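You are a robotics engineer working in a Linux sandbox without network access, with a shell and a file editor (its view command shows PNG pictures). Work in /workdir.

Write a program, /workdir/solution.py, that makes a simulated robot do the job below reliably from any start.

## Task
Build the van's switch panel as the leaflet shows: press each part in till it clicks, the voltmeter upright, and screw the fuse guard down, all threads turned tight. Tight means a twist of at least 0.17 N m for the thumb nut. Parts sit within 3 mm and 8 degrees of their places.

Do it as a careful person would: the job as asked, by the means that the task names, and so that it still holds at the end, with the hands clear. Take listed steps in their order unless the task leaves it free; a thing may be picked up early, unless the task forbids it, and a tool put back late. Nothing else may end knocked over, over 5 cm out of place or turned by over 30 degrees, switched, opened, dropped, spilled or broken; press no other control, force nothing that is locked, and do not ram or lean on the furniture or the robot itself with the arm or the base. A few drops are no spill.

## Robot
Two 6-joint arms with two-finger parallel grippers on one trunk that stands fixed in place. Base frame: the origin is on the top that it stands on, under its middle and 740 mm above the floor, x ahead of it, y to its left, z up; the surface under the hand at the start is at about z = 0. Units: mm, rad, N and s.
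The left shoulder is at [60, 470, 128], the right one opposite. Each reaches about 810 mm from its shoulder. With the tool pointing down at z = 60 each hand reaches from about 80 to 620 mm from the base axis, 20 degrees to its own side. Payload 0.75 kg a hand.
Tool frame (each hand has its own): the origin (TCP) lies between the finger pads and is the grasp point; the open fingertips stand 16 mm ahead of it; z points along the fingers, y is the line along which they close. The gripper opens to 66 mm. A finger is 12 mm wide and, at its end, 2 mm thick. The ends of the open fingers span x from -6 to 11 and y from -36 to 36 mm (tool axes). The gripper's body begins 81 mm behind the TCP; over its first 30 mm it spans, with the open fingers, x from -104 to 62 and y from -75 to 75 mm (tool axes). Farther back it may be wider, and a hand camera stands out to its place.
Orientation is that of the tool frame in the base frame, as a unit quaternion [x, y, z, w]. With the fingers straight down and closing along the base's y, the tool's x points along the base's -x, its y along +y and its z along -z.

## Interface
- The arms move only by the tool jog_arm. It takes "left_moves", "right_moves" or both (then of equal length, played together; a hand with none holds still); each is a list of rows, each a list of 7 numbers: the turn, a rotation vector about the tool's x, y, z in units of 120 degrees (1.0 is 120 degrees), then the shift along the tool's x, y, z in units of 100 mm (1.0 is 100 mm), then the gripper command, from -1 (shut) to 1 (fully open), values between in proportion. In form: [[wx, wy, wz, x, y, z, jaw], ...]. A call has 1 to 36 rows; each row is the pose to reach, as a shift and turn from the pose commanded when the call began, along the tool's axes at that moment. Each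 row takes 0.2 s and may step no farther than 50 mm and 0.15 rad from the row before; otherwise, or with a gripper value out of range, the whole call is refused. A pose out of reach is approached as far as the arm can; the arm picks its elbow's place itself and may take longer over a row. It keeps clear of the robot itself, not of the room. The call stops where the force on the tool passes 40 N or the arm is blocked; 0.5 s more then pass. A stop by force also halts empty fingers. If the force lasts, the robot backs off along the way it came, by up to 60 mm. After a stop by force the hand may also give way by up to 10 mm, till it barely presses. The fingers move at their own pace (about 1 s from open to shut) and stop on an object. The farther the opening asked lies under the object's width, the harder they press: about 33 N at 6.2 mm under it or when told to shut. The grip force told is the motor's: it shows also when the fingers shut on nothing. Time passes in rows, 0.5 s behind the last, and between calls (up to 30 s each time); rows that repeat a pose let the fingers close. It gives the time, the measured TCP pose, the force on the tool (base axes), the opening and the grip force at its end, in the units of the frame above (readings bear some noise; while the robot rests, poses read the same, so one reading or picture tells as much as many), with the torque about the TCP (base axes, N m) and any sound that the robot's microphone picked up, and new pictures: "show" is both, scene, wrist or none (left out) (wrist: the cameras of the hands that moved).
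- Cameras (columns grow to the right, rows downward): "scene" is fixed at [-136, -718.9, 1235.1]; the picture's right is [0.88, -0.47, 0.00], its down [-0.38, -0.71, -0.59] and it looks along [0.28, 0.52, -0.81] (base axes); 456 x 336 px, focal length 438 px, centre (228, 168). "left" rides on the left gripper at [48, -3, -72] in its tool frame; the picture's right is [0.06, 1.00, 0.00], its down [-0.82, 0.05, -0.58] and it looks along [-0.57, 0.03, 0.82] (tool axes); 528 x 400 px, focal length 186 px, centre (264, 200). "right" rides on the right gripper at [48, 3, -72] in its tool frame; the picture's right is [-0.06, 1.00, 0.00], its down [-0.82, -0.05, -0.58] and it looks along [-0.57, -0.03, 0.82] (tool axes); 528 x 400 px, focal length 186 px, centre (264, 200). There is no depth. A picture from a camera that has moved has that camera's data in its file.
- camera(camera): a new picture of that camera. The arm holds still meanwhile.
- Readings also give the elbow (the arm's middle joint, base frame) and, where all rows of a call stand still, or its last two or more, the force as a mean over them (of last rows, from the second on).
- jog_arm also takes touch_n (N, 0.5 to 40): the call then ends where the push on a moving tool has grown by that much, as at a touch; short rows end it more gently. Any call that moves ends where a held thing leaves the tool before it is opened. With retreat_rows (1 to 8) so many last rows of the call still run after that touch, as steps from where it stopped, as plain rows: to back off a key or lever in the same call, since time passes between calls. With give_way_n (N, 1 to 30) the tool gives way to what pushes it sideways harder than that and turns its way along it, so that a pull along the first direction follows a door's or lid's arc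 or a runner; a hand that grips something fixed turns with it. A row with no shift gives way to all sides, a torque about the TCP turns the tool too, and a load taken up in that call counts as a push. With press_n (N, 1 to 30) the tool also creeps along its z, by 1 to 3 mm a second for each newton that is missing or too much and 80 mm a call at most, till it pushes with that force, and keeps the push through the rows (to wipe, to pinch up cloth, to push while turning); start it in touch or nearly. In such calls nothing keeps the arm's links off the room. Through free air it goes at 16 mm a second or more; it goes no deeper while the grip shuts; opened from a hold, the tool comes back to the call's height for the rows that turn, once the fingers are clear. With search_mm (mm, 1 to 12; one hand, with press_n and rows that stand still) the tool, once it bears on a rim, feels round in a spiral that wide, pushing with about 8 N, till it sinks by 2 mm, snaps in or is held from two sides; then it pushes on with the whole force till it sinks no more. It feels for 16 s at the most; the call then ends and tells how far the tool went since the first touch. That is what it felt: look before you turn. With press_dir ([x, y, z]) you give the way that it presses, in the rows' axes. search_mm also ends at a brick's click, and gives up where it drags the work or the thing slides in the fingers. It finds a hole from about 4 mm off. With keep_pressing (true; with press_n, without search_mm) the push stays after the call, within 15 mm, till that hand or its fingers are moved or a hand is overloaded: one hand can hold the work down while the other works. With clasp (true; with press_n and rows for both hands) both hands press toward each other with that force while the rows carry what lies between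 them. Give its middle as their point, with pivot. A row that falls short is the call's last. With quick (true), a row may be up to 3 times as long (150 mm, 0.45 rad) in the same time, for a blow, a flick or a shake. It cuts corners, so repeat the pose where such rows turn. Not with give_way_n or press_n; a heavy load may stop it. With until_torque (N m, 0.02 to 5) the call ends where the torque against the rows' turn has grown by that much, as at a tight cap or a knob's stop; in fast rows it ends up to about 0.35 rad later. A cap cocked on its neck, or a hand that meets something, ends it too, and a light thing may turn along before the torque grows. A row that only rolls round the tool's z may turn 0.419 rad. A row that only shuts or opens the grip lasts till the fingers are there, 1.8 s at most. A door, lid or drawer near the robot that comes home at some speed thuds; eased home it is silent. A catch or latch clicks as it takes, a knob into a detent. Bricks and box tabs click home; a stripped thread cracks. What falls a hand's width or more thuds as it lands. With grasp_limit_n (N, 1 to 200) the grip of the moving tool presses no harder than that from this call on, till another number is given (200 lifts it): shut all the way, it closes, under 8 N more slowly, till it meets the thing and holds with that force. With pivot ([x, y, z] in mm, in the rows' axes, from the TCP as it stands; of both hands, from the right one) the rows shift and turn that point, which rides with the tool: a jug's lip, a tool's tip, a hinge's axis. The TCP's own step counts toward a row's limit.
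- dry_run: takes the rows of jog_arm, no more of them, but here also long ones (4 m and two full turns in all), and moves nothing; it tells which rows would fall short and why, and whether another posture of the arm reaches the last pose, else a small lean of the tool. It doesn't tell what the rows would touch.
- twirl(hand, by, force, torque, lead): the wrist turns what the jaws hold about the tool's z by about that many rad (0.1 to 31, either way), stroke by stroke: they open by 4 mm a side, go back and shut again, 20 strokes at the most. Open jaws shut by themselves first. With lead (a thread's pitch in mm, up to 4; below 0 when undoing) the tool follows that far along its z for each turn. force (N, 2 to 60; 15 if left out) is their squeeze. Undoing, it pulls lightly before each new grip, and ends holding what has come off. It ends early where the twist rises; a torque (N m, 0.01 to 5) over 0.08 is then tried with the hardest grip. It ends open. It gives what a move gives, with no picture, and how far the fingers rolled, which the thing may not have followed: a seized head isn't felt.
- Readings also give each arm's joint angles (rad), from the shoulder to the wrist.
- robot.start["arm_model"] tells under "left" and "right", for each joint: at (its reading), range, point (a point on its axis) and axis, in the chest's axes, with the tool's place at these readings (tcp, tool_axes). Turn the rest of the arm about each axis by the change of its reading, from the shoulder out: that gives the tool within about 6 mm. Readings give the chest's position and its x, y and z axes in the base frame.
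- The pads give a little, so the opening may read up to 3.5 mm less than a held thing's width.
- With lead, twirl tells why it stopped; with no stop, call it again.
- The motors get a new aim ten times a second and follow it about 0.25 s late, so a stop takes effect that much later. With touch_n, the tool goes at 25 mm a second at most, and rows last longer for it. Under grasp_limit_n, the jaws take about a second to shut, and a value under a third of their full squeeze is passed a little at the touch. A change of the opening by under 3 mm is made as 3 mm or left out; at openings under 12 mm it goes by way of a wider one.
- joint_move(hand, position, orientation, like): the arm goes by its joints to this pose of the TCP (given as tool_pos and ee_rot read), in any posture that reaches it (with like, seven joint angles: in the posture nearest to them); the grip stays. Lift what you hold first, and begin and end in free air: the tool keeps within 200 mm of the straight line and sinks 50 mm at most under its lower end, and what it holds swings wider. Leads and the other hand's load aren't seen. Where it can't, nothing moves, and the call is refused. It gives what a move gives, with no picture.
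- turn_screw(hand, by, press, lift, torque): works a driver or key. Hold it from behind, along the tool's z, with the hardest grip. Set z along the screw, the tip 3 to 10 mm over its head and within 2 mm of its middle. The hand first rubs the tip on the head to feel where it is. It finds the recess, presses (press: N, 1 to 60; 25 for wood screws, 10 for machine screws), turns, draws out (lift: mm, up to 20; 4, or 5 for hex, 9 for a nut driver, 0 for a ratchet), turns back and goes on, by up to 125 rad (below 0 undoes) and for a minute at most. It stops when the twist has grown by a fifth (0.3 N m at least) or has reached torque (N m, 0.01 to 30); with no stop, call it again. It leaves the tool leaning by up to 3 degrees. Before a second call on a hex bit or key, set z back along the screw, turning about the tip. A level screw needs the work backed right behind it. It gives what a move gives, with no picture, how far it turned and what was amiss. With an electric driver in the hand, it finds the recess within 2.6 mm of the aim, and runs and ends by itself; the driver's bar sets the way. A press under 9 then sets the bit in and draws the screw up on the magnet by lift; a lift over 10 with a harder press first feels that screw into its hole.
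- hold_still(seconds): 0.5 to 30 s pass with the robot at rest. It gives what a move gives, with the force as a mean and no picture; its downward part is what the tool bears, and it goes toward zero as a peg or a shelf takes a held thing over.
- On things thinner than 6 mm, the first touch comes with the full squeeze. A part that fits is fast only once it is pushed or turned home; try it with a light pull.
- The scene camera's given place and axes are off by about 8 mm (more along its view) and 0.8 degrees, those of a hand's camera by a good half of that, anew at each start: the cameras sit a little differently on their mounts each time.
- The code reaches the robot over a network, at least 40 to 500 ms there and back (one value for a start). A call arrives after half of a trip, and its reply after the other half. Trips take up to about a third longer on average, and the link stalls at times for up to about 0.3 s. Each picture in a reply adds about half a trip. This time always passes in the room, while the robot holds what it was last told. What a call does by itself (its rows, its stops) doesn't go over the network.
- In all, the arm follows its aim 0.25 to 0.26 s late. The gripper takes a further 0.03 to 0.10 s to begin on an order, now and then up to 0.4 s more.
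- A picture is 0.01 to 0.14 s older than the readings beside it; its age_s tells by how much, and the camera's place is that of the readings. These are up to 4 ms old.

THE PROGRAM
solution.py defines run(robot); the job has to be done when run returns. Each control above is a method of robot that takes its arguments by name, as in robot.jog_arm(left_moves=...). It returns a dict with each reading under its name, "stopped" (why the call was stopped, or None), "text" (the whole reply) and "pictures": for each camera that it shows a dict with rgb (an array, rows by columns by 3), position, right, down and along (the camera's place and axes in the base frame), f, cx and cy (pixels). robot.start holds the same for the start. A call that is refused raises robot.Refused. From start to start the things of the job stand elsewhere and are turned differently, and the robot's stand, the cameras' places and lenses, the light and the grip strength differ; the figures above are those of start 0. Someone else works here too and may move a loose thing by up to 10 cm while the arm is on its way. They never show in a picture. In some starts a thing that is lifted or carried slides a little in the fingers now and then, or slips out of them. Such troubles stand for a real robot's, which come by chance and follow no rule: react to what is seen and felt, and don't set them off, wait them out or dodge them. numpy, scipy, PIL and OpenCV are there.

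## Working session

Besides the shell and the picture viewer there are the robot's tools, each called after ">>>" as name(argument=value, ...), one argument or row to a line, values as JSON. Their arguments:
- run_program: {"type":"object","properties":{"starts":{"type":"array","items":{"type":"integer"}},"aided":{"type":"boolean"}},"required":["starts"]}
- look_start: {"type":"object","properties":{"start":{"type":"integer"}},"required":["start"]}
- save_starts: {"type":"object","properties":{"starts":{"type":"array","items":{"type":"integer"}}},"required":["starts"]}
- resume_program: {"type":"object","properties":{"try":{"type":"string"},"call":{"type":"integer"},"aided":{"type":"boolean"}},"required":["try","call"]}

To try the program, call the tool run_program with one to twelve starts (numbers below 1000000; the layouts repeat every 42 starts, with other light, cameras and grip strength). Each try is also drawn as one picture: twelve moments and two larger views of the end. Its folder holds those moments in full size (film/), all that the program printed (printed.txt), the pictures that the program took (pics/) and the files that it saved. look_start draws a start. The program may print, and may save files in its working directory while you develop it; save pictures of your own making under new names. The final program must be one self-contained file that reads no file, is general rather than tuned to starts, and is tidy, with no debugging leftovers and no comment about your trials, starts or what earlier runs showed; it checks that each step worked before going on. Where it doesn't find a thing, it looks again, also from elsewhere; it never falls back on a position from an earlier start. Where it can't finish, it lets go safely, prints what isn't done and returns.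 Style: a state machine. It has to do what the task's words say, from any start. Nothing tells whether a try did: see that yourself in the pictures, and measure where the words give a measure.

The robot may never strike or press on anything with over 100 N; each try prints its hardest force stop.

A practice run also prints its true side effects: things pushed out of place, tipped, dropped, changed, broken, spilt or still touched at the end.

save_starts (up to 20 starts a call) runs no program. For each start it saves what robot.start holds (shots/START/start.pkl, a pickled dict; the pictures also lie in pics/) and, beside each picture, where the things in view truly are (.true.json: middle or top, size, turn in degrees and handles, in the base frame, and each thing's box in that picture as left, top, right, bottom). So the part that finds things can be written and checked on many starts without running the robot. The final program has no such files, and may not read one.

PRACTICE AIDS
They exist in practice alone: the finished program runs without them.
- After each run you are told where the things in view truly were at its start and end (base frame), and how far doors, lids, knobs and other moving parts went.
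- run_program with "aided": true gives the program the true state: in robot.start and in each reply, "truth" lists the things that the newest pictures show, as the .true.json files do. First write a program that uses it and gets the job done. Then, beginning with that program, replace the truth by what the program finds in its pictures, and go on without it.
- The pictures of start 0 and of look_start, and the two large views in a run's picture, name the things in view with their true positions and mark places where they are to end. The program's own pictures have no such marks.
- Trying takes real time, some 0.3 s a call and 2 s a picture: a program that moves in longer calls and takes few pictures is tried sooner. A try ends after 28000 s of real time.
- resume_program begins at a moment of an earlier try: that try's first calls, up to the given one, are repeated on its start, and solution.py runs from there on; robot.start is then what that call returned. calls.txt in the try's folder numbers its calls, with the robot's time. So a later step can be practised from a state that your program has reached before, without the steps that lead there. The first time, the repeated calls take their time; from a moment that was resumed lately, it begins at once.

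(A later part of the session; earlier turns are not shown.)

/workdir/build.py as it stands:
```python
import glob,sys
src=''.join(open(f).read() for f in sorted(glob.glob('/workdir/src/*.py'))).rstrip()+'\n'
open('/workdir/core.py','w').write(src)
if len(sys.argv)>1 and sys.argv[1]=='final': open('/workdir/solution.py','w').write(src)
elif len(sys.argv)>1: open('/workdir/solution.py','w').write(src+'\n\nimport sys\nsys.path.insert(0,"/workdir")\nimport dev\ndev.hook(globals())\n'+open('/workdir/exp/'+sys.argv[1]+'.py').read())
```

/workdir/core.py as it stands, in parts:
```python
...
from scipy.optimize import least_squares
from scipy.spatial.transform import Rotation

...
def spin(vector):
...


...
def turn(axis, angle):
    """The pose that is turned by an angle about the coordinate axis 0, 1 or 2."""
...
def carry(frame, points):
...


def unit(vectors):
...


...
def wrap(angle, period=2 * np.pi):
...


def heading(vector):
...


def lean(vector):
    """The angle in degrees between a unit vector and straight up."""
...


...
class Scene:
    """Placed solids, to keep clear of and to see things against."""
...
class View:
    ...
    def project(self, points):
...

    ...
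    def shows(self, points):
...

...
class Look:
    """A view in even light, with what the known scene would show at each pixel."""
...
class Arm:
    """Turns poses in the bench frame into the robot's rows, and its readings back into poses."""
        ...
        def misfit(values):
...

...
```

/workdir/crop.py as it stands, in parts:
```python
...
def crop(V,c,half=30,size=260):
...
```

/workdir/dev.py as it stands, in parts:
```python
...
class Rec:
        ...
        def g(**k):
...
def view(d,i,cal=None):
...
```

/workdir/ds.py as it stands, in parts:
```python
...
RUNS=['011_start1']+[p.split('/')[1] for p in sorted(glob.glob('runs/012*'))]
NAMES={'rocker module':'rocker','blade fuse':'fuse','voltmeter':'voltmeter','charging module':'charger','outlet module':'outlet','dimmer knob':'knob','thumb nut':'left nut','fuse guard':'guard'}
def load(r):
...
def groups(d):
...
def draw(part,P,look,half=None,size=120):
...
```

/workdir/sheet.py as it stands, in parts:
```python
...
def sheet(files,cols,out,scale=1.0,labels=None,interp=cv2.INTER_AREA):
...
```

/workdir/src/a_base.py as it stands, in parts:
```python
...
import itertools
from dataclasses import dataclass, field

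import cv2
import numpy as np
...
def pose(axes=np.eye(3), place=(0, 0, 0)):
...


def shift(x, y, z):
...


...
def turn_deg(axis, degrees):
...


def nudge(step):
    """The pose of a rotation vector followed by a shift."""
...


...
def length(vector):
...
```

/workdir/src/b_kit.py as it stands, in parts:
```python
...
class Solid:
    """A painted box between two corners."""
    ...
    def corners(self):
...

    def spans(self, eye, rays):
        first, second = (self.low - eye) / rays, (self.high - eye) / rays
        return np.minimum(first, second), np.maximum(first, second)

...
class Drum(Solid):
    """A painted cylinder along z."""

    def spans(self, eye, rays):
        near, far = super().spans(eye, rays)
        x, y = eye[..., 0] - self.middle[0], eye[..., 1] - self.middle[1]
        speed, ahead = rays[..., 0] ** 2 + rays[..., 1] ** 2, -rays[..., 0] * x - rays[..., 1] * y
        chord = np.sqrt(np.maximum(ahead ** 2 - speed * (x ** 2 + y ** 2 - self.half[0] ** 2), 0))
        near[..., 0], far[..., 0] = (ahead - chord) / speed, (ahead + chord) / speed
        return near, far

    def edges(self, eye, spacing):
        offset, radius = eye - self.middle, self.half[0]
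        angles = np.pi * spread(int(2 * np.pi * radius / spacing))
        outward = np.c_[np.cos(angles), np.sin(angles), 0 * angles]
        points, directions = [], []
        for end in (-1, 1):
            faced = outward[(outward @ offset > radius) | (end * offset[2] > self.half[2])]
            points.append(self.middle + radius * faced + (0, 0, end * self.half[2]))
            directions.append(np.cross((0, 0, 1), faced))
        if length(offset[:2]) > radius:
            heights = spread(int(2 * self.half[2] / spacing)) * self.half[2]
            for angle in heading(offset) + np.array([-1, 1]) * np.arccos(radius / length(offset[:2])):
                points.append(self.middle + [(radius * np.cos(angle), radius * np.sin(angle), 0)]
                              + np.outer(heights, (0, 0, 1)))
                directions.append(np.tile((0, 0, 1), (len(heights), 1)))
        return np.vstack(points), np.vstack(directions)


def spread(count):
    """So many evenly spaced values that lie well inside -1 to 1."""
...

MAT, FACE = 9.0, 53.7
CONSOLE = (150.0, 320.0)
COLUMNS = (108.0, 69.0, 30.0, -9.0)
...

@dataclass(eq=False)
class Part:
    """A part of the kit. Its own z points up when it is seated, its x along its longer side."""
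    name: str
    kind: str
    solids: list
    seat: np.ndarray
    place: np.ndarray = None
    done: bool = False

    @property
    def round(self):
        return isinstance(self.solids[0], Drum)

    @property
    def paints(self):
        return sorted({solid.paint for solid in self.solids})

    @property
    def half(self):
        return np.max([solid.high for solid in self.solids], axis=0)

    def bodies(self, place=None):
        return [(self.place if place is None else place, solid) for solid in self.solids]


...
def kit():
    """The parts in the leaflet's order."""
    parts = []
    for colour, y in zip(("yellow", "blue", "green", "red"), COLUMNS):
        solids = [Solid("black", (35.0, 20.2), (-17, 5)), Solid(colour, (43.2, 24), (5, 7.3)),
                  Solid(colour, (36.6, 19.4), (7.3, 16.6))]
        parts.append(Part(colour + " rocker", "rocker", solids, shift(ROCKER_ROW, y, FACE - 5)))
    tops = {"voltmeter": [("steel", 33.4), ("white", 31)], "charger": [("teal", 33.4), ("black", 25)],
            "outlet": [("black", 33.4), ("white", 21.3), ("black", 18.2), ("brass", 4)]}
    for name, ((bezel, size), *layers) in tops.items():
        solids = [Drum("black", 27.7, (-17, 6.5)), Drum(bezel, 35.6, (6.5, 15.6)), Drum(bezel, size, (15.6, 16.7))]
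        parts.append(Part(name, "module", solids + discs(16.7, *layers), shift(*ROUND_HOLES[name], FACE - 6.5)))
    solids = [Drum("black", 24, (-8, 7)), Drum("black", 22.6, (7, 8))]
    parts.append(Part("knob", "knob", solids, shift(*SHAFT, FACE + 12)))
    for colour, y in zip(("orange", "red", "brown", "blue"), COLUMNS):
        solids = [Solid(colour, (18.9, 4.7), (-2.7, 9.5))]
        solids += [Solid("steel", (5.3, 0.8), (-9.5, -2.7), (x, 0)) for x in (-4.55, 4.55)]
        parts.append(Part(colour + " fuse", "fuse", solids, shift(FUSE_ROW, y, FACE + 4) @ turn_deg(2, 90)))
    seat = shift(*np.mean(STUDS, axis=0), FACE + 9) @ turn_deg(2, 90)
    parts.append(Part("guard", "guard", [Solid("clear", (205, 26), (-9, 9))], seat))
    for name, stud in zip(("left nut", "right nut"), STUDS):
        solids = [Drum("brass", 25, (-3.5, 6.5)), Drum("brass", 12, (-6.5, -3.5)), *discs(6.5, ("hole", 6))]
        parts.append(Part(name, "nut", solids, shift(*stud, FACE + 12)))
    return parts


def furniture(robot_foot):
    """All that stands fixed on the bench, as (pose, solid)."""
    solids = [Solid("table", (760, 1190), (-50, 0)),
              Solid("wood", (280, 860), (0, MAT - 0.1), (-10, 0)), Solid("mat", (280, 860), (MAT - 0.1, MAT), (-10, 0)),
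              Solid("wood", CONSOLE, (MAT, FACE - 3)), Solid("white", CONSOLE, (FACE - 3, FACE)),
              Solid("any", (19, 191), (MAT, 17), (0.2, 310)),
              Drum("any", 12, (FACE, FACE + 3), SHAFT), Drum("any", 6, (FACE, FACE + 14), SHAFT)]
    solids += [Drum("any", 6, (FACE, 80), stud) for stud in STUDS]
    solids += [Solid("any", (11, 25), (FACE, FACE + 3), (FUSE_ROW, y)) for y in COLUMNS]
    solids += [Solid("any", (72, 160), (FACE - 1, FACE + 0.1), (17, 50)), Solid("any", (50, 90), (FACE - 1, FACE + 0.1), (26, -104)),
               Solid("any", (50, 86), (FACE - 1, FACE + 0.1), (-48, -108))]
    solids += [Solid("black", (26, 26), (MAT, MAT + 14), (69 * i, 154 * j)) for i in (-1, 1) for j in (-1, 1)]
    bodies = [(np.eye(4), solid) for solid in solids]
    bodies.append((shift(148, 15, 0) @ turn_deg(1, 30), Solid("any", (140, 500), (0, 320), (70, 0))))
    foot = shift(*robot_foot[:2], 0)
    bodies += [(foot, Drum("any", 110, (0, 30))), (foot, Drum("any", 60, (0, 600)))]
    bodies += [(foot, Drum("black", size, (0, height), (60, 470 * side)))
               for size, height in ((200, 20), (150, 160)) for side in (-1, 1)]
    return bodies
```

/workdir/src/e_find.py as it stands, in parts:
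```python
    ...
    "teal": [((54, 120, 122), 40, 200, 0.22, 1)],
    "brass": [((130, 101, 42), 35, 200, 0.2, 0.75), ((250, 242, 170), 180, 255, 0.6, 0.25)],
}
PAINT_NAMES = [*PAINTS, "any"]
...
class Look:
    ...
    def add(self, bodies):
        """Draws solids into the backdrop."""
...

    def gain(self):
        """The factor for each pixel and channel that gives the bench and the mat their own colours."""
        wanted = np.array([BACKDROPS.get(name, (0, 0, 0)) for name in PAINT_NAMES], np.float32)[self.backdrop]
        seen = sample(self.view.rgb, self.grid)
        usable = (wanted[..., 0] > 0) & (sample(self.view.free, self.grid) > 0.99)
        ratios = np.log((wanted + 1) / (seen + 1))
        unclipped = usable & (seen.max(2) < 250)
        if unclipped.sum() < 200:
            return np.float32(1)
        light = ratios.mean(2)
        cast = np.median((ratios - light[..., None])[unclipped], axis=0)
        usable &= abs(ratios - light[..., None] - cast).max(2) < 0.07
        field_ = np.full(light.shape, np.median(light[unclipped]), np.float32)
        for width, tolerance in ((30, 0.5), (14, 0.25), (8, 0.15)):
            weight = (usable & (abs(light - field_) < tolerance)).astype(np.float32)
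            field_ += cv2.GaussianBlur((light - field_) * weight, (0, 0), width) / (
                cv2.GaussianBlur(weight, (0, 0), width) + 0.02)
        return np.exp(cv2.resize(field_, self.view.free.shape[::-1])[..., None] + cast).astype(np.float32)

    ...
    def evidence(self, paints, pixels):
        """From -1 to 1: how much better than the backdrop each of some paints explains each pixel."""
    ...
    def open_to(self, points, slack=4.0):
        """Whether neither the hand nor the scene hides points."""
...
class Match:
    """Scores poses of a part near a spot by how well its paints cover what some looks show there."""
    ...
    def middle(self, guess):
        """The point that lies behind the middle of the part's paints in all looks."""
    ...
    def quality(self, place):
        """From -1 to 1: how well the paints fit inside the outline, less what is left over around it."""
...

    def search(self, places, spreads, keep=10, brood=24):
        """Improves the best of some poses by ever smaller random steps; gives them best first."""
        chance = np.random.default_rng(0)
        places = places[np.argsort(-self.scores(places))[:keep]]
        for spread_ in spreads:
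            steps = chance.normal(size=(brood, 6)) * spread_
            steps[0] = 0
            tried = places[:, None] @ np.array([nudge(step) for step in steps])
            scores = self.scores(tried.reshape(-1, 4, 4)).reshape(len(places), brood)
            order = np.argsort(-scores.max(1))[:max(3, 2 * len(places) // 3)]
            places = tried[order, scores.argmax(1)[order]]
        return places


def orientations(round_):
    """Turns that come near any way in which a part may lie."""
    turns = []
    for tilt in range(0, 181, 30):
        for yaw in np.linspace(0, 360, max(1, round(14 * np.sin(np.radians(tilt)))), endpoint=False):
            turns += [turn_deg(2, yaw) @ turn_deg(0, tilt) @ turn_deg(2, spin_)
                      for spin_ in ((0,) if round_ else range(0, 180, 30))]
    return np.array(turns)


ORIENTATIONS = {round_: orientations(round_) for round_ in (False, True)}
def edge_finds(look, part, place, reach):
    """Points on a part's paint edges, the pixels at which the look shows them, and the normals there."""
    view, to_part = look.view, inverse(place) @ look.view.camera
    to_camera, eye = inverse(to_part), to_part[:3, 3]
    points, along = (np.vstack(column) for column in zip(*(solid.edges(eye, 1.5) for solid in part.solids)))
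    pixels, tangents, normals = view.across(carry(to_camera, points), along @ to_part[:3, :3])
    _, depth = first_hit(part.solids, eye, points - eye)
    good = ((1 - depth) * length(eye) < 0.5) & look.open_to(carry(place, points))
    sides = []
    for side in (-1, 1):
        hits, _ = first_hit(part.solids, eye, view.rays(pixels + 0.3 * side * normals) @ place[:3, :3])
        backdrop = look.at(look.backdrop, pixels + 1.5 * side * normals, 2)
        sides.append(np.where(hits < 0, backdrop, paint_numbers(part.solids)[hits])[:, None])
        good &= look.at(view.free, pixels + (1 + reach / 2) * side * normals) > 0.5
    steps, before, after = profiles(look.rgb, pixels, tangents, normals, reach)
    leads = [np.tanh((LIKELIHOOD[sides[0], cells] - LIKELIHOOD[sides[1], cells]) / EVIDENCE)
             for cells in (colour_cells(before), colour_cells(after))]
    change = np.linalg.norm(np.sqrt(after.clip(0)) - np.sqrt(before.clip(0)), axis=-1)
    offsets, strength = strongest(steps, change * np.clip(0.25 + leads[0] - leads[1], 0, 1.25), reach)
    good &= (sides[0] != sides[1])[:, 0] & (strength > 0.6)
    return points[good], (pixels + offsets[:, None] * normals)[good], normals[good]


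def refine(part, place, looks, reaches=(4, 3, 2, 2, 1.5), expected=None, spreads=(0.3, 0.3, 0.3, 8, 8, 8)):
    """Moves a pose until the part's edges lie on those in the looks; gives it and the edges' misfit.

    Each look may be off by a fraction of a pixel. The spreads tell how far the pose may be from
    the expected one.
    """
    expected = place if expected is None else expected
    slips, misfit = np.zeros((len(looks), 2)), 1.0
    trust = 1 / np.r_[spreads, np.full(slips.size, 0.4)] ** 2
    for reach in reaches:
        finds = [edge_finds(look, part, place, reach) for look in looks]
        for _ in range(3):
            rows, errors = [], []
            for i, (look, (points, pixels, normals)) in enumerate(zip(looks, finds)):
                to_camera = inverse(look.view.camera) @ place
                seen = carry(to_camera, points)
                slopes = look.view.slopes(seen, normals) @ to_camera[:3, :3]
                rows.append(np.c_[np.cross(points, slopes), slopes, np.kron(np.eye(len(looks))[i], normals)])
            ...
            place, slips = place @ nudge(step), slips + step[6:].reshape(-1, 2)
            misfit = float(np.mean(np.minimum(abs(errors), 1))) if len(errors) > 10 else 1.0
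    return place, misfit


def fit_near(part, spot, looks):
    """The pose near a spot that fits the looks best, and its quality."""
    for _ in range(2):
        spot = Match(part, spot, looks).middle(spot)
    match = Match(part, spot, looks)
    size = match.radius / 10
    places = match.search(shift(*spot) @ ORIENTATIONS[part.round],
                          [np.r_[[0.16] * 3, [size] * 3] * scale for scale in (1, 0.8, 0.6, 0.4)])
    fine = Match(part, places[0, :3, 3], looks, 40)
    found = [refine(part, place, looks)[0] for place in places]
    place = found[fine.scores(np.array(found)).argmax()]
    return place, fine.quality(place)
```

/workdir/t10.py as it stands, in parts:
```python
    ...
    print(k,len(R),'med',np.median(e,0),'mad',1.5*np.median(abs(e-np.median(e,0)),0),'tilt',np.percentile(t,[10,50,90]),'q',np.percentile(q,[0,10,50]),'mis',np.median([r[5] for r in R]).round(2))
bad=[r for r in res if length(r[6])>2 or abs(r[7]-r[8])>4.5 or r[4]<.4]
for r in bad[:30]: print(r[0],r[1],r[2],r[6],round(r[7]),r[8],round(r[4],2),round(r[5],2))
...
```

```bash
cd /workdir && export OMP_NUM_THREADS=1 && python3 - <<'E'
s=open('src/b_kit.py').read()
s=s.replace('''    def spans(self, eye, rays):
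        first, second''','''    def hull(self):
        return self.corners()

    def spans(self, eye, rays):
        first, second''')
s=s.replace('''    """A painted cylinder along z."""

''','''    """A painted cylinder along z."""

    def hull(self):
        angles = np.pi * spread(24)
        return self.middle + self.half * [(np.cos(a), np.sin(a), end) for a in angles for end in (-1, 1)]

''')
s=s.replace('''    def bodies(self, place=None):''','''    @cached_property
    def hull(self):
        return np.vstack([solid.hull() for solid in self.solids if solid.half[2] > 0.5])

    def hover(self, places):
        """How far the part's lowest point is above the bench, the mat or the console in each pose."""
        points = self.hull @ places[..., :3, :3].swapaxes(-1, -2) + places[..., None, :3, 3]
        return (points[..., 2] - floor_height(points)).min(-1)

    def bodies(self, place=None):''')
s=s.replace('''@dataclass(eq=False)
class Part:''','''def floor_height(points):
    """The height of the bench, the mat or the console under points, a little inside their rims."""
    height = 0.0
    for size, at, top in ((MAT_SIZE, MAT_AT, MAT), (RACK_SIZE, RACK_AT, RACK), (CONSOLE, (0, 0), FACE)):
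        inside = (np.multiply(size, 0.5) - abs(points[..., :2] - at)).min(-1)
        height = np.where((inside > -1.5) & (points[..., 2] > top - 2) | (inside > 2.5), top, height)
    return height


@dataclass(eq=False)
class Part:''')
s=s.replace('''MAT, FACE = 9.0, 53.7
CONSOLE = (150.0, 320.0)''','''MAT, RACK, FACE = 9.0, 17.0, 53.7
MAT_SIZE, MAT_AT, RACK_SIZE, RACK_AT = (280.0, 860.0), (-10.0, 0.0), (19.0, 191.0), (0.2, 310.0)
CONSOLE = (150.0, 320.0)''')
s=s.replace('''Solid("wood", (280, 860), (0, MAT - 0.1), (-10, 0)), Solid("mat", (280, 860), (MAT - 0.1, MAT), (-10, 0)),''','''Solid("wood", MAT_SIZE, (0, MAT - 0.1), MAT_AT), Solid("mat", MAT_SIZE, (MAT - 0.1, MAT), MAT_AT),''')
s=s.replace('''Solid("any", (19, 191), (MAT, 17), (0.2, 310))''','''Solid("any", RACK_SIZE, (MAT, RACK), RACK_AT)''')
s=s.replace('''Drum("black", 22.6, (7, 8))]''','''Drum("black", 22.6, (7, 8)), Drum("hole", 6, (-8.02, -7.9))]''')
open('src/b_kit.py','w').write(s)
s=open('src/a_base.py').read()
s=s.replace("from dataclasses import dataclass, field\n","from dataclasses import dataclass\nfrom functools import cached_property\n")
open('src/a_base.py','w').write(s)
s=open('src/e_find.py').read()
a=s.index("    def search(self"); b=s.index("def orientations")
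s=s[:a]+'''    def search(self, places, spreads, keep=4, brood=24):
        """Improves the best of some resting poses by ever smaller random steps; gives them best first."""
        chance = np.random.default_rng(0)
        places = settled(self.part, places)
        places = places[np.argsort(-self.scores(places))[:keep]]
        for spread_ in spreads:
            steps = chance.normal(size=(brood, 6)) * spread_
            steps[0] = 0
            tried = settled(self.part, places[:, None] @ np.array([nudge(step) for step in steps]))
            scores = self.scores(tried.reshape(-1, 4, 4)).reshape(len(places), brood)
            order = np.argsort(-scores.max(1))[:max(2, 3 * len(places) // 4)]
            places = tried[order, scores.argmax(1)[order]]
        return places


def settled(part, places):
    """Poses lowered or raised until they rest on what lies under them."""
    places = places.copy()
    places[..., 2, 3] -= part.hover(places)
    return places


'''+s[b:]
s=s.replace('''    good &= (sides[0] != sides[1])[:, 0] & (strength > 0.6)
    return points[good], (pixels + offsets[:, None] * normals)[good], normals[good]''','''    good &= (sides[0] != sides[1])[:, 0]
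    found = good & (strength > 0.6)
    return points[found], (pixels + offsets[:, None] * normals)[found], normals[found], good.sum()''')
s=s.replace("(look, (points, pixels, normals)) in","(look, (points, pixels, normals, _)) in")
s=s.replace("gives it and the edges' misfit.","gives it and the share that do.")
s=s.replace("slips, misfit = np.zeros((len(looks), 2)), 1.0","slips = np.zeros((len(looks), 2))")
s=s.replace('''            misfit = float(np.mean(np.minimum(abs(errors), 1))) if len(errors) > 10 else 1.0
    return place, misfit''','''    return place, np.exp(-(errors / 0.8) ** 2).sum() / (sum(find[3] for find in finds) + 10)''')
a=s.index("def fit_near")
s=s[:a]+'''def fit_near(part, spot, looks):
    """The resting pose near a spot that fits the looks best, and its quality."""
    for _ in range(2):
        spot = Match(part, spot, looks).middle(spot)
    match, fine = Match(part, spot, looks), Match(part, spot, looks, 40)
    spreads = [np.r_[[0.16] * 3, [match.radius / 8] * 3] * scale for scale in (1, 0.8, 0.6, 0.4)]
    starts = shift(*spot) @ ORIENTATIONS[part.round]
    tilts = np.digitize(starts[:, 2, 2], (-0.8, 0.8))
    places = [place for tilt in range(3) for place in match.search(starts[tilts == tilt], spreads, 8 if tilt == 1 else 3)]
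    fits = [judge(part, place, looks, fine) for place in places]
    best = max(fits, key=lambda fit: fit[1])[0]
    flipped = [match.search((best @ turn_deg(axis, 180))[None], spreads[1:])[0] for axis in (0,)]
    return max(fits + [judge(part, place, looks, fine) for place in flipped], key=lambda fit: fit[1])


def judge(part, place, looks, match):
    """A pose refined, and from -1 to 1 how well its paints, its edges and its footing fit."""
    place, edges = refine(part, place, looks)
    return place, (match.quality(place) + edges) / 2 - 0.05 * np.clip(abs(part.hover(place)) - 1.5, 0, 4)


'''
open('src/e_find.py','w').write(s)
s=open('t10.py').read()
s=s.replace("length(r[6])>2 or abs(r[7]-r[8])>4.5 or r[4]<.4","length(r[6])>3.6 or abs(r[7]-r[8])>4.5 or r[4]<.5")
open('t10.py','w').write(s)
E
python3 build.py && (python3 t9.py 0 5 & python3 t9.py 5 11; wait) && python3 t10.py
```

```text
138 [0.12 0.36]
rocker 43 med [-0.7  -0.01 -0.  ] mad [1.07 0.72 0.6 ] tilt [-2.96 -1.44 -0.44] q [0.69 0.71 0.75] mis 0.61
fuse 41 med [-0.57 -0.12  0.4 ] mad [1.48 0.78 0.62] tilt [-2.26 -0.28  3.35] q [0.   0.55 0.77] mis 0.68
voltmeter 9 med [-0.01  0.33  0.68] mad [0.74 0.39 0.06] tilt [0.21 0.4  9.06] q [0.31 0.37 0.56] mis 0.42
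charger 9 med [-0.25  0.16  0.95] mad [1.24 0.2  0.08] tilt [0.38 0.64 0.84] q [0.62 0.63 0.65] mis 0.58
outlet 9 med [-0.19  0.02  0.59] mad [0.85 0.23 0.41] tilt [0.06 0.12 0.24] q [0.74 0.77 0.81] mis 0.79
knob 9 med [-0.25  0.16  0.28] mad [0.76 0.3  0.97] tilt [-0.29  0.49 32.57] q [0.   0.58 0.82] mis 0.73
nut 18 med [0.05 0.15 0.28] mad [1.05 0.52 0.32] tilt [-0.04  1.03 52.15] q [0.7  0.7  0.79] mis 0.68
012_start11 voltmeter [70, 71, 72] [-1.05  0.59  0.64] 81 81 0.46 0.58
012_start3 voltmeter [70, 71, 72] [1.56 1.32 2.3 ] 91 81 0.39 0.21
012_start3 left nut [82, 83, 84] [-1.91  1.97  3.75] 167 0 0.72 0.57
012_start3 left nut [85, 86, 87] [-2.29 -0.87  3.51] 165 0 0.7 0.56
012_start4 red fuse [42, 43, 44] [-1.55 -1.2   5.59] 120 90 0.36 0.36
012_start4 blue fuse [48, 49, 50] [0.42 4.74 0.01] 48 117 0.7 0.61
012_start5 voltmeter [70, 71, 72] [0.21 1.38 1.7 ] 90 81 0.31 0.26
012_start7 orange fuse [48, 49, 50] [-4.28 -0.41  6.4 ] 150 90 0.0 0.0
012_start7 knob [51, 52, 53] [-4.27  0.78  3.61] 150 0 0.0 0.0
012_start8 yellow rocker [30, 31, 32] [-1.27 -0.78  0.14] 65 70 0.78 0.63
012_start8 orange fuse [45, 46, 47] [-7.19  1.54  6.4 ] 150 90 0.0 0.0
012_start8 orange fuse [48] [-1.59 -0.71  6.4 ] 150 90 0.0 0.0
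```

View /workdir/view/a.png

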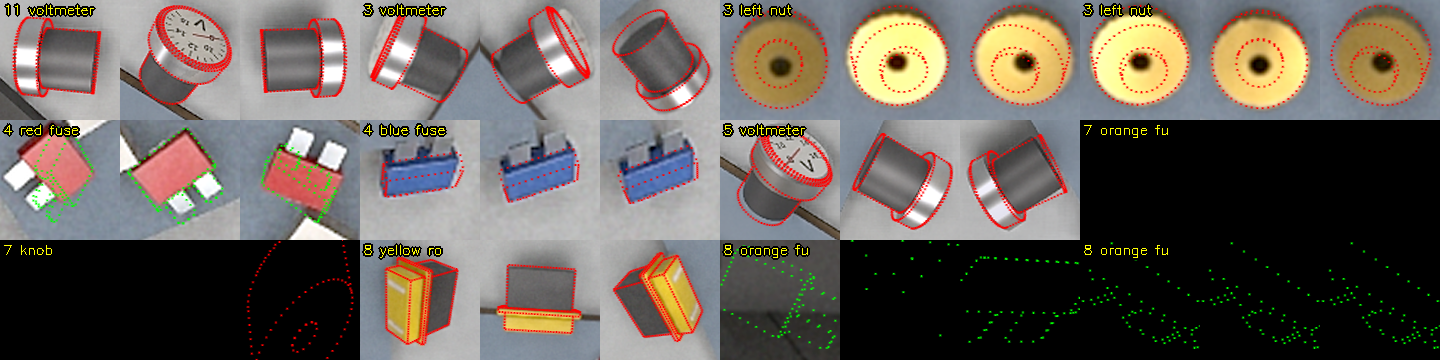

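```bash
cd /workdir && export OMP_NUM_THREADS=1 && cat > t12.py <<'E'
from ds import *
from sheet import sheet
K=kit(); ims=[]
for r,nm,ids in(('012_start3','left nut',[82,83,84]),('012_start3','voltmeter',[70,71,72]),('012_start5','voltmeter',[70,71,72]),('012_start4','red fuse',[42,43,44])):
    d=load(r); p=[p for p in K if p.name==nm][0]; looks=[Look(dev.view(d,i),d['scene']) for i in ids]; c=d['views'][ids[0]]['tag'][1]; tl=d['views'][ids[0]]['tag'][3]
    P,q=fit_near(p,np.array(c,float),looks); m=Match(p,np.array(c,float),looks,40)
    print(r,nm,'got',P[:3,3]-c,lean(P[:3,2]).round(),m.quality(P).round(2),refine(p,P,looks)[1].round(2),p.hover(P).round(1))
    best=max((judge(p,settled(p,shift(*c)@turn_deg(2,y)@turn_deg(0,tl)),looks,m) for y in range(0,360,10)),key=lambda f:f[1]); P=best[0]
    print('   true',P[:3,3]-c,lean(P[:3,2]).round(),m.quality(P).round(2),refine(p,P,looks)[1].round(2),p.hover(P).round(1))
    ims+=[draw(p,P,l,size=200) for l in looks]
sheet(ims,6,'view/a.png',1)
E
python3 t12.py
```

```text
012_start3 left nut got [-1.9   1.88  3.7 ] 167.0 0.82 0.54 1.6
   true [-1.43  1.09  0.79] 2.0 0.81 0.52 1.1
012_start3 voltmeter got [2.32 1.45 0.59] 93.0 0.61 0.21 -1.8
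   true [-1.56  1.6   1.63] 81.0 0.49 0.47 1.2
012_start5 voltmeter got [1.48 1.42 1.86] 83.0 0.33 0.49 1.0
   true [1.69 1.35 1.3 ] 80.0 0.35 0.5 0.9
012_start4 red fuse got [-0.6   0.23  0.45] 88.0 0.82 0.71 0.9
   true [-0.62  0.28  0.38] 89.0 0.82 0.72 0.9
```

View /workdir/view/a.png

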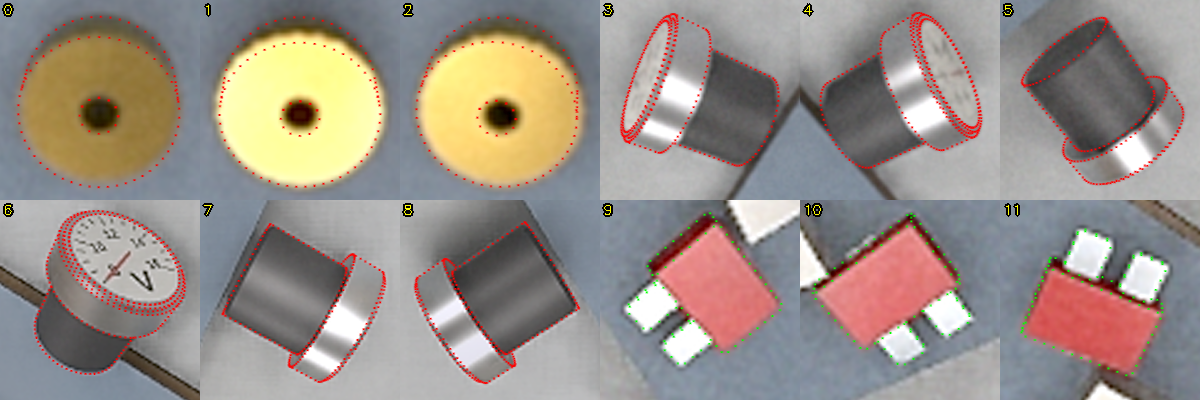

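```bash
cd /workdir && export OMP_NUM_THREADS=1 && python3 - <<'E'
s=open('src/b_kit.py').read()
s=s.replace("angles = np.pi * spread(24)","angles = np.pi * spread(36)")
s=s.replace('''    def hover(self, places):''','''    @cached_property
    def undersides(self):
        """The directions, in the part's frame, that can point down while it rests on level ground."""
        faces = np.unique(ConvexHull(self.hull).equations.round(3), axis=0)
        normals, depths = unit(faces[:, :3]), -faces[:, 3]
        return normals[depths < np.where(normals @ normals.T > 0.85, depths, np.inf).min(1) + 0.01]

    def toppled(self, place):
        """The pose turned on to its nearest underside."""
        down = place[:3, :3] @ self.undersides[(self.undersides @ place[2, :3]).argmin()]
        axis = np.cross(down, (0, 0, -1))
        return pose(spin(unit(axis) * np.arctan2(length(axis), -down[2])) @ place[:3, :3], place[:3, 3])

    def wobble(self, place):
        """By how many degrees a pose on level ground misses a stable one."""
        points = carry(place, 1.15 * self.hull)
        if np.ptp(floor_height(points + (0, 0, 100))) > 0:
            return 0.0
        return lean(self.toppled(place)[:3, :3] @ place[2, :3])

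    def hover(self, places):''')
open('src/b_kit.py','w').write(s)
s=open('src/a_base.py').read()
s=s.replace("from scipy.spatial.transform","from scipy.spatial import ConvexHull\nfrom scipy.spatial.transform")
open('src/a_base.py','w').write(s)
s=open('src/e_find.py').read()
a=s.index("    fits = [judge(part, place, looks, fine) for place in places]")
s=s[:a]+'''    fits = [judge(part, place, looks, fine) for place in places]
    for _ in range(2):
        best = max(fits, key=lambda fit: fit[1])[0]
        rivals = [best, match.search((best @ turn_deg(0, 180))[None], spreads[2:])[0], *places]
        places = []
        fits += [judge(part, place, looks, fine)
                 for place in [*settled(part, np.array([part.toppled(rival) for rival in rivals])), *rivals[:2]]]
    return max(fits, key=lambda fit: fit[1])


def judge(part, place, looks, match):
    """A pose refined, and from -1 to 1 how well its paints, its edges and its footing fit."""
    place, edges = refine(part, place, looks)
    footing = 0.05 * np.clip(abs(part.hover(place)) - 1.5, 0, 4) + 0.02 * np.clip(part.wobble(place) - 6, 0, 6)
    return place, (match.quality(place) + edges) / 2 - footing


'''
open('src/e_find.py','w').write(s)
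s=open('t10.py').read()
s=s.replace("length(r[6])>3.6 or abs(r[7]-r[8])>4.5 or r[4]<.5","(length(r[6])>3.6 or abs(r[7]-r[8])>4.5 or r[4]<.5) and r[4]>0")
open('t10.py','w').write(s)
E
python3 build.py && python3 -c "
from core import *
for p in kit(): print(p.name,len(p.hull),sorted(set(round(lean(-u)) for u in p.undersides)))" && (python3 t9.py 0 5 & python3 t9.py 5 11; wait) && python3 t10.py
```

```text
yellow rocker 24 [0, 79, 85, 180]
blue rocker 24 [0, 79, 85, 180]
green rocker 24 [0, 79, 85, 180]
red rocker 24 [0, 79, 85, 180]
voltmeter 216 [0, 80, 81, 135, 180]
charger 216 [0, 80, 81, 135, 180]
outlet 216 [0, 80, 81, 135, 180]
knob 72 [0, 90, 180]
orange fuse 24 [0, 90, 180]
red fuse 24 [0, 90, 180]
brown fuse 24 [0, 90, 180]
blue fuse 24 [0, 90, 180]
guard 8 [0, 90, 180]
left nut 144 [0, 90, 180]
right nut 144 [0, 90, 180]
138 [0.13 0.82]
rocker 43 med [-0.68  0.02 -0.03] mad [1.1  0.67 0.67] tilt [-2.96 -1.33 -0.47] q [0.7  0.71 0.76] mis 0.62
fuse 41 med [-0.56 -0.12  0.4 ] mad [1.27 0.77 0.64] tilt [-2.42 -1.18  1.38] q [0.   0.55 0.77] mis 0.68
voltmeter 9 med [0.   0.29 0.69] mad [1.23 0.42 0.14] tilt [0.16 0.29 1.11] q [0.35 0.4  0.58] mis 0.45
charger 9 med [-0.22  0.16  1.  ] mad [1.3  0.18 0.1 ] tilt [0.32 0.7  0.88] q [0.63 0.64 0.65] mis 0.58
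outlet 9 med [-0.2   0.02  0.68] mad [0.84 0.22 0.3 ] tilt [0.06 0.13 0.22] q [0.74 0.77 0.83] mis 0.8
knob 9 med [-0.24  0.17  0.34] mad [0.79 0.3  0.88] tilt [-0.23  0.4  32.2 ] q [0.   0.58 0.83] mis 0.73
nut 18 med [0.06 0.13 0.28] mad [1.02 0.5  0.24] tilt [-0.08  0.85  2.44] q [0.66 0.7  0.79] mis 0.69
012_start11 voltmeter [70, 71, 72] [-1.07  0.58  0.65] 81 81 0.47 0.57
012_start3 voltmeter [70, 71, 72] [4.77 1.55 0.78] 83 81 0.35 0.17
012_start4 red fuse [42, 43, 44] [-1.   -0.48  2.74] 82 90 0.48 0.42
012_start5 voltmeter [70, 71, 72] [1.75 1.36 1.36] 81 81 0.41 0.5
012_start8 yellow rocker [30, 31, 32] [-1.27 -0.81  0.18] 65 70 0.79 0.64
```

```bash
cd /workdir && export OMP_NUM_THREADS=1 && cat > t12.py <<'E'
from ds import *
from sheet import sheet
from crop import crop
import copy
ims=[]
for r in('012_start2','012_start5','012_start10'):
    d=load(r); g=[x for x in groups(d) if x[0]=='guard'][0]; c=g[1]; print(r,c,g[2]['yaw'],g[2]['tilt'])
    S=[dev.view(d,v['id']) for v in d['views'] if v['tag']=='survey']; S=[V for V in S if V.shows(c[None])[0]]; S.sort(key=lambda V:length(V.camera[:3,3]-c))
    for V in S[:2]:
        L=Look(V,d['scene']); V=copy.copy(V); V.rgb=L.rgb.clip(0,255); ims.append(crop(V,c,125,300)[0])
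    P=shift(*c)@turn_deg(2,g[2]['yaw'])
    for i,x in zip(g[3][:2]+g[3][4:5],(-80,-80,80)):
        V=dev.view(d,i); L=Look(V,d['scene']); V.rgb=L.rgb.clip(0,255); ims.append(crop(V,carry(P,(x,0,0)),40,300)[0])
sheet(ims,5,'view/a.png',1)
E
python3 t12.py
```

```text
012_start2 [  65. -310.   18.] -88.0 0
012_start5 [  65. -310.   18.] -88.0 0
012_start10 [  28. -427.   18.] 124.0 0
```

View /workdir/view/a.png

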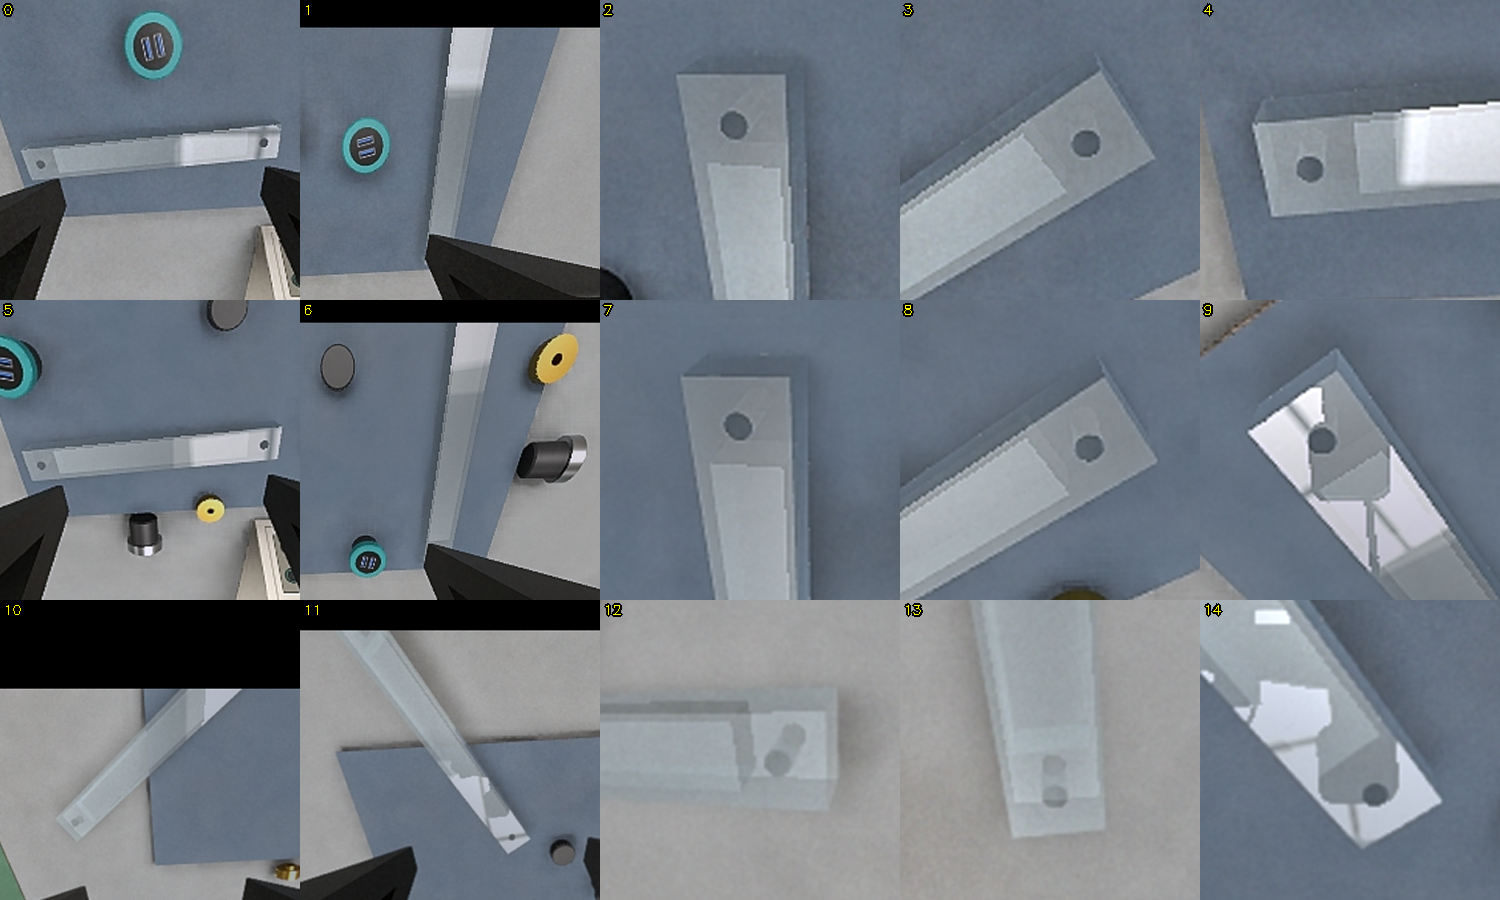

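```bash
cd /workdir && export OMP_NUM_THREADS=1
python3 - <<'E'
s=open('src/e_find.py').read()
a=s.index("def fit_near")
s=s[:a]+'''def fit_near(part, spot, looks):
    """The resting pose near a spot that fits the looks best, and its quality."""
    for _ in range(2):
        spot = Match(part, spot, looks).middle(spot)
    match, fine = Match(part, spot, looks), Match(part, spot, looks, 36)
    spreads = [np.r_[[0.16] * 3, [match.radius / 8] * 3] * scale for scale in (1, 0.8, 0.6, 0.4)]
    starts = shift(*spot) @ ORIENTATIONS[part.round]
    tilts = np.digitize(starts[:, 2, 2], (-0.8, 0.8))
    found = [match.search(starts[tilts == tilt], spreads, 8 if tilt == 1 else 3) for tilt in range(3)]
    places = [*found[1][:2], *(settled(part, part.toppled(places[0])) for places in found)]
    return polish(part, places, looks, fine)


def polish(part, places, looks, match):
    """The best of some poses and of their near rivals, refined, and its quality."""
    best = max((judge(part, place, looks, match) for place in places), key=lambda fit: fit[1])
    if best[1] > 0.1:
        level = part.toppled(best[0])
        rivals = [level, level @ turn_deg(0, 180), best[0] @ turn_deg(0, 180),
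                  best[0] @ shift(0, 0, 4), best[0] @ shift(0, 0, -4)]
        best = max([best] + [judge(part, settled(part, rival), looks, match) for rival in rivals], key=lambda fit: fit[1])
    return best


def judge(part, place, looks, match):
    """A pose refined, and from -1 to 1 how well its paints, its edges and its footing fit."""
    place, edges = refine(part, place, looks)
    footing = 0.05 * np.clip(abs(part.hover(place)) - 1.5, 0, 4) + 0.02 * np.clip(part.wobble(place) - 6, 0, 6)
    return place, (match.quality(place) + edges) / 2 - footing


'''
s=s.replace('''    "brass": [''','''    "clear": [((146, 160, 165), 130, 200, 0.3, 0.8), ((130, 137, 145), 125, 255, 0.5, 0.2)],
    "brass": [''')
s=s.replace('''    def gain(self):''','''    def including(self, bodies):
        other = copy.copy(self)
        other.depth, other.backdrop = self.depth.copy(), self.backdrop.copy()
        other.add(bodies)
        return other

    def gain(self):''')
s=s.replace('''def refine(part, place, looks, reaches=(4, 3, 2, 2, 1.5),''','''def refine(part, place, looks, reaches=(4, 3, 2, 1.5),''')
open('src/e_find.py','w').write(s)
s=open('src/b_kit.py').read()
s=s.replace('''    parts.append(Part("guard", "guard", [Solid("clear", (205, 26), (-9, 9))], seat))''','''    solids = [Solid("clear", GUARD, (8.9, 9))] + [Drum("any", 6.4, (8.9, 9.02), (x, 0)) for x in (-91.5, 91.5)]
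    parts.append(Part("guard", "guard", solids, seat, unseen=(Solid("any", GUARD, (-9, 8.9)),)))''')
s=s.replace('''    place: np.ndarray = None
''','''    unseen: tuple = ()
    place: np.ndarray = None
''')
s=s.replace("for solid in self.solids if solid.half[2] > 0.5])","for solid in (*self.solids, *self.unseen) if solid.half[2] > 0.5])")
s=s.replace("solid) for solid in self.solids]\n","solid) for solid in (*self.solids, *self.unseen)]\n")
s=s.replace("CONSOLE = (150.0, 320.0)","CONSOLE, GUARD = (150.0, 320.0), (205.0, 26.0)")
s=s.replace('''    @property
    def paints(self):
        return sorted({solid.paint for solid in self.solids})
''','''    @property
    def colour(self):
        """The paint by which the part is best told from the others."""
        return next((solid.paint for solid in self.solids if solid.paint not in ("black", "steel", "white", "hole")
                     and solid.half[2] > 0.5), "black")
''')
open('src/b_kit.py','w').write(s)
E
cat > src/e_survey.py <<'E'
# ----------------------------------------------------------------------------------------------
# Keeping track of the parts
# ----------------------------------------------------------------------------------------------

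MAP_PITCH = 4.0
MAP = np.stack(np.meshgrid(np.arange(-340, 260, MAP_PITCH), np.arange(-590, 590, MAP_PITCH), [0.0],
                           indexing="ij"), -1)[:, :, 0]
MAP[..., 2] = floor_height(MAP + (0, 0, 100))
GOOD_FIT = 0.3


def paint_maps(paints, looks, height):
    """For each paint, the mean evidence of it at a height above each spot of the bench."""
    points = MAP + (0, 0, height)
    total, count = np.zeros((len(paints), *MAP.shape[:2])), np.full(MAP.shape[:2], 0.3)
    for look in looks:
        seen = look.open_to(points) & (np.linalg.norm(points - look.view.camera[:3, 3], axis=-1) < 480)
        total[:, seen] += look.evidence([PAINT_NAMES.index(paint) for paint in paints], look.view.project(points[seen]))
        count += seen
    return total / count


def peaks(image, least, apart):
    """The map's cells at which an image has its high points, highest first."""
    tops = (image >= cv2.dilate(image, np.ones((2 * apart + 1,) * 2))) & (image > least)
    return sorted(map(tuple, np.argwhere(tops)), key=lambda cell: -image[cell])


def nearest_looks(looks, spot, count=4):
    seeing = [look for look in looks if look.open_to(spot[None], 15)[0]]
    return sorted(seeing, key=lambda look: length(look.view.camera[:3, 3] - spot))[:count]


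def find_guard(part, looks):
    """The clear guard's pose, by a search for a strip of its size, and the fit's quality."""
    shown = paint_maps(["clear"], looks, 18)[0].clip(-0.4, 1)
    x, y = np.meshgrid(*[np.arange(-32, 33) * MAP_PITCH] * 2, indexing="ij")
    found = []
    for yaw in np.radians(np.arange(0, 180, 3)):
        along, across = abs(x * np.cos(yaw) + y * np.sin(yaw)), abs(y * np.cos(yaw) - x * np.sin(yaw))
        strip, around = ((along < GUARD[0] / 2 + extra) & (across < GUARD[1] / 2 + extra) for extra in (0, 12))
        score = cv2.filter2D(shown, -1, (1.0 * strip - 0.5 * (around & ~strip)) / strip.sum())
        cell = np.unravel_index(score.argmax(), score.shape)
        found.append((score[cell], shift(*MAP[cell] + (0, 0, 9)) @ turn(2, yaw)))
    return fit_guard(part, settled(part, max(found, key=lambda item: item[0])[1]), looks)


def fit_guard(part, place, looks):
    """The guard's pose near a given one, and the fit's quality."""
    ends = [carry(place, (x, 0, 9)) for x in (-80, 0, 80)]
    looks = list({id(look): look for end in ends for look in nearest_looks(looks, end, 3)}.values())
    if not looks:
        return place, 0.0
    return max((refine(part, place @ shift(x, 0, 0), looks, (6, 4, 4, 3, 2, 1.5), spreads=(0.01, 0.1, 0.1, 10, 10, 3))
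                for x in (-8, 0, 8)), key=lambda fit: fit[1])


class Bench:
    """The furniture, and the parts as they were last seen."""

    def __init__(self, robot_foot):
        self.fixed = furniture(robot_foot)
        self.parts = kit()

    def bodies(self, *without):
        return [body for part in self.parts if part.place is not None and part not in without for body in part.bodies()]

    def scene(self, *without):
        return Scene(self.fixed + self.bodies(*without))

    def loose(self):
        return [part for part in self.parts if not part.done and part.place is not None]

    def lost(self):
        return [part for part in self.parts if not part.done and part.place is None]

    def looks(self, views):
        return [Look(view, self.scene(*self.loose())) for view in views]

    def amid_others(self, part, looks):
        return [look.including(self.bodies(part)) for look in looks]

    def refit(self, part, looks):
        """Corrects a part's pose by some looks, or marks it as lost where they do not show it."""
        looks, spot = self.amid_others(part, looks), part.place[:3, 3]
        if part.kind == "guard":
            place, quality = fit_guard(part, part.place, looks)
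        else:
            looks = nearest_looks(looks, spot)
            place, quality = max(polish(part, [part.place], looks, Match(part, spot, looks, 36)),
                                 fit_near(part, spot, looks), key=lambda fit: fit[1])
        part.place = place if quality > GOOD_FIT else None
        return quality

    def discover(self, looks):
        """Finds lost parts among what the looks show and the known things do not explain."""
        looks = [look.including(self.bodies()) for look in looks]
        for kinds in (("rocker", "module"), ("nut", "knob"), ("fuse",)):
            wanted = [part for part in self.lost() if part.kind in kinds]
            for _, part, place in sorted(self.candidates(wanted, looks), key=lambda fit: -fit[0]):
                if part.place is None and all(length((other.place - place)[:3, 3]) > 9 + other.half[1]
                                              for other in self.loose()):
                    part.place = place
                    for look in looks:
                        look.add(part.bodies())
        for part in self.lost():
            if part.kind == "guard":
                place, quality = find_guard(part, looks)
                part.place = place if quality > GOOD_FIT else None

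    @staticmethod
    def candidates(parts, looks):
        """Good fits of some parts at the spots that show most of their colours: (quality, part, pose)."""
        fits = []
        for colour, kind in sorted({(part.colour, part.kind) for part in parts}):
            alike = [part for part in parts if (part.colour, part.kind) == (colour, kind)]
            size, paints = alike[0].half[2], [colour] + ["white"] * (colour == "black" and kind == "module")
            heights = (4, 10) if kind == "fuse" else (size, 2 * size)
            layers = [cv2.GaussianBlur(paint_maps(paints, looks, height).max(0).clip(0), (0, 0), size / 2 / MAP_PITCH)
                      for height in heights]
            for cell in peaks(np.max(layers, axis=0), 0.12, 4)[:2 + 2 * len(alike)]:
                spot = MAP[cell] + (0, 0, heights[np.argmax([layer[cell] for layer in layers])])
                for part in alike:
                    place, quality = fit_near(part, spot, nearest_looks(looks, spot))
                    if quality > GOOD_FIT:
                        fits.append((quality, part, place))
        return fits


E
cat > t13.py <<'E'
from ds import *
import time,sys,core
from sheet import sheet
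out=[]
for r in RUNS[int(sys.argv[1]):int(sys.argv[2])]:
    d=load(r); t0=time.time(); B=Bench(-d['O']); vs=[v for v in d['views'] if v['tag']=='survey']
    looks=B.looks([dev.view(d,v['id']) for v in vs])
    log=[]; c0=Bench.candidates
    def cand(p,l): f=c0(p,l); log.extend(f); return f
    B.candidates=cand; B.discover(looks)
    T={(t['name'],tuple(t['centre'])):t for v in vs for t in v['truth'] if t['name'] in NAMES}
    s=f'{r} {time.time()-t0:.0f}s '; used=set()
    for p in B.parts:
        if p.place is None: s+=f'\n   LOST {p.name}'; continue
        k=min((k for k in T if NAMES[k[0]].split()[-1] in p.name),key=lambda k:length(k[1]-d['O']-p.place[:3,3]),default=None)
        e=p.place[:3,3]-(k[1]-d['O']) if k else np.ones(3)*999; q=[f[0] for f in log if f[2] is p.place] or [0]; riv=[f[0] for f in log if f[1] is p and length((f[2]-p.place)[:3,3])>25 and p.kind!='nut']
        if length(e)>5 or abs(lean(p.place[:3,2])-T[k]['tilt'])>12 or k in used: s+=f"\n   OFF {p.name} {e} {lean(p.place[:3,2]):.0f} {T[k]['tilt'] if k else None} q{q[0]:.2f}\n"
        else: s+=f" {p.name[:2]}{q[0]:.2f}"+(f"({max(riv):.2f})" if riv else '')
        if p.kind=='guard': s+=f"[{e} {wrap(np.degrees(heading(p.place[:3,0]))-T[k]['yaw'],180):.1f} {fit_guard(p,p.place,looks)[1]:.2f}]"
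        used.add(k)
    print(s,flush=True)
E
python3 build.py && (python3 t13.py 0 5 >/tmp/a & python3 t13.py 5 11 > /tmp/b; wait; cat /tmp/a /tmp/b)
```

```text
011_start1 23s  ye0.74 bl0.74 gr0.61 re0.74 vo0.50(0.42) ch0.54 ou0.68(0.40) kn0.68(0.46) or0.74(0.54) re0.73(0.48) br0.73 bl0.67 gu0.00[[ 1.83  0.59 -0.73] 0.4 0.46] le0.69 ri0.60
012_start10 23s  ye0.65 bl0.60 gr0.68 re0.72 vo0.60(0.48) ch0.61 ou0.73(0.48) kn0.76(0.50) or0.53(0.47) re0.67(0.40) br0.66 bl0.58 gu0.00[[-0.2   0.7   0.27] 0.0 0.57] le0.67 ri0.61
012_start11 26s  ye0.65 bl0.69 gr0.75 re0.72
   LOST voltmeter ch0.72 ou0.79(0.34) kn0.82(0.39) or0.63(0.52) re0.69(0.44) br0.70 bl0.68 gu0.00[[-1.15  0.02  0.23] -0.2 0.71] le0.81 ri0.78
012_start12 26s  ye0.70 bl0.73 gr0.80 re0.78 vo0.51(0.41) ch0.60 ou0.74(0.32) kn0.76(0.43) or0.32(0.57) re0.75(0.46) br0.72 bl0.53 gu0.00[[-0.03  0.33  0.92] 0.2 0.46] le0.77 ri0.73
012_start2 24s  ye0.72 bl0.76 gr0.75 re0.77 vo0.58(0.44) ch0.74 ou0.81(0.40) kn0.83(0.41) or0.61(0.57) re0.75(0.46) br0.77 bl0.74 gu0.00[[-0.06  0.16  0.44] -0.1 0.73] le0.82 ri0.81
012_start3 23s  ye0.68 bl0.62 gr0.71 re0.73 vo0.45(0.42) ch0.49 ou0.54(0.45) kn0.74 or0.57(0.52) re0.58(0.47) br0.73 bl0.68
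   OFF guard [ 0.93 13.03  1.19] 0 0 q0.00
[[ 0.93 13.03  1.19] -0.2 0.38] le0.72
   OFF right nut [-1.16  0.34  5.23] 149 0 q0.56
Traceback (most recent call last):
  File "/workdir/t13.py", line 10, in <module>
    B.candidates=cand; B.discover(looks)
                       ~~~~~~~~~~^^^^^^^
  File "/workdir/core.py", line 1083, in discover
    for _, part, place in sorted(self.candidates(wanted, looks), key=lambda fit: -fit[0]):
                                 ~~~~~~~~~~~~~~~^^^^^^^^^^^^^^^
  File "/workdir/t13.py", line 9, in cand
    def cand(p,l): f=c0(p,l); log.extend(f); return f
                     ~~^^^^^
  File "/workdir/core.py", line 1107, in candidates
    place, quality = fit_near(part, spot, nearest_looks(looks, spot))
                     ~~~~~~~~^^^^^^^^^^^^^^^^^^^^^^^^^^^^^^^^^^^^^^^^
  File "/workdir/core.py", line 961, in fit_near
    found = [match.search(starts[tilts == tilt], spreads, 8 if tilt == 1 else 3) for tilt in range(3)]
             ~~~~~~~~~~~~^^^^^^^^^^^^^^^^^^^^^^^^^^^^^^^^^^^^^^^^^^^^^^^^^^^^^^^
  File "/workdir/core.py", line 876, in search
    scores = self.scores(tried.reshape(-1, 4, 4)).reshape(len(places), brood)
             ^^^^^^^^^^^^^^^^^^^^^^^^^^^^^^^^^^^^^^^^^^^^
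AttributeError: 'int' object has no attribute 'reshape'
```

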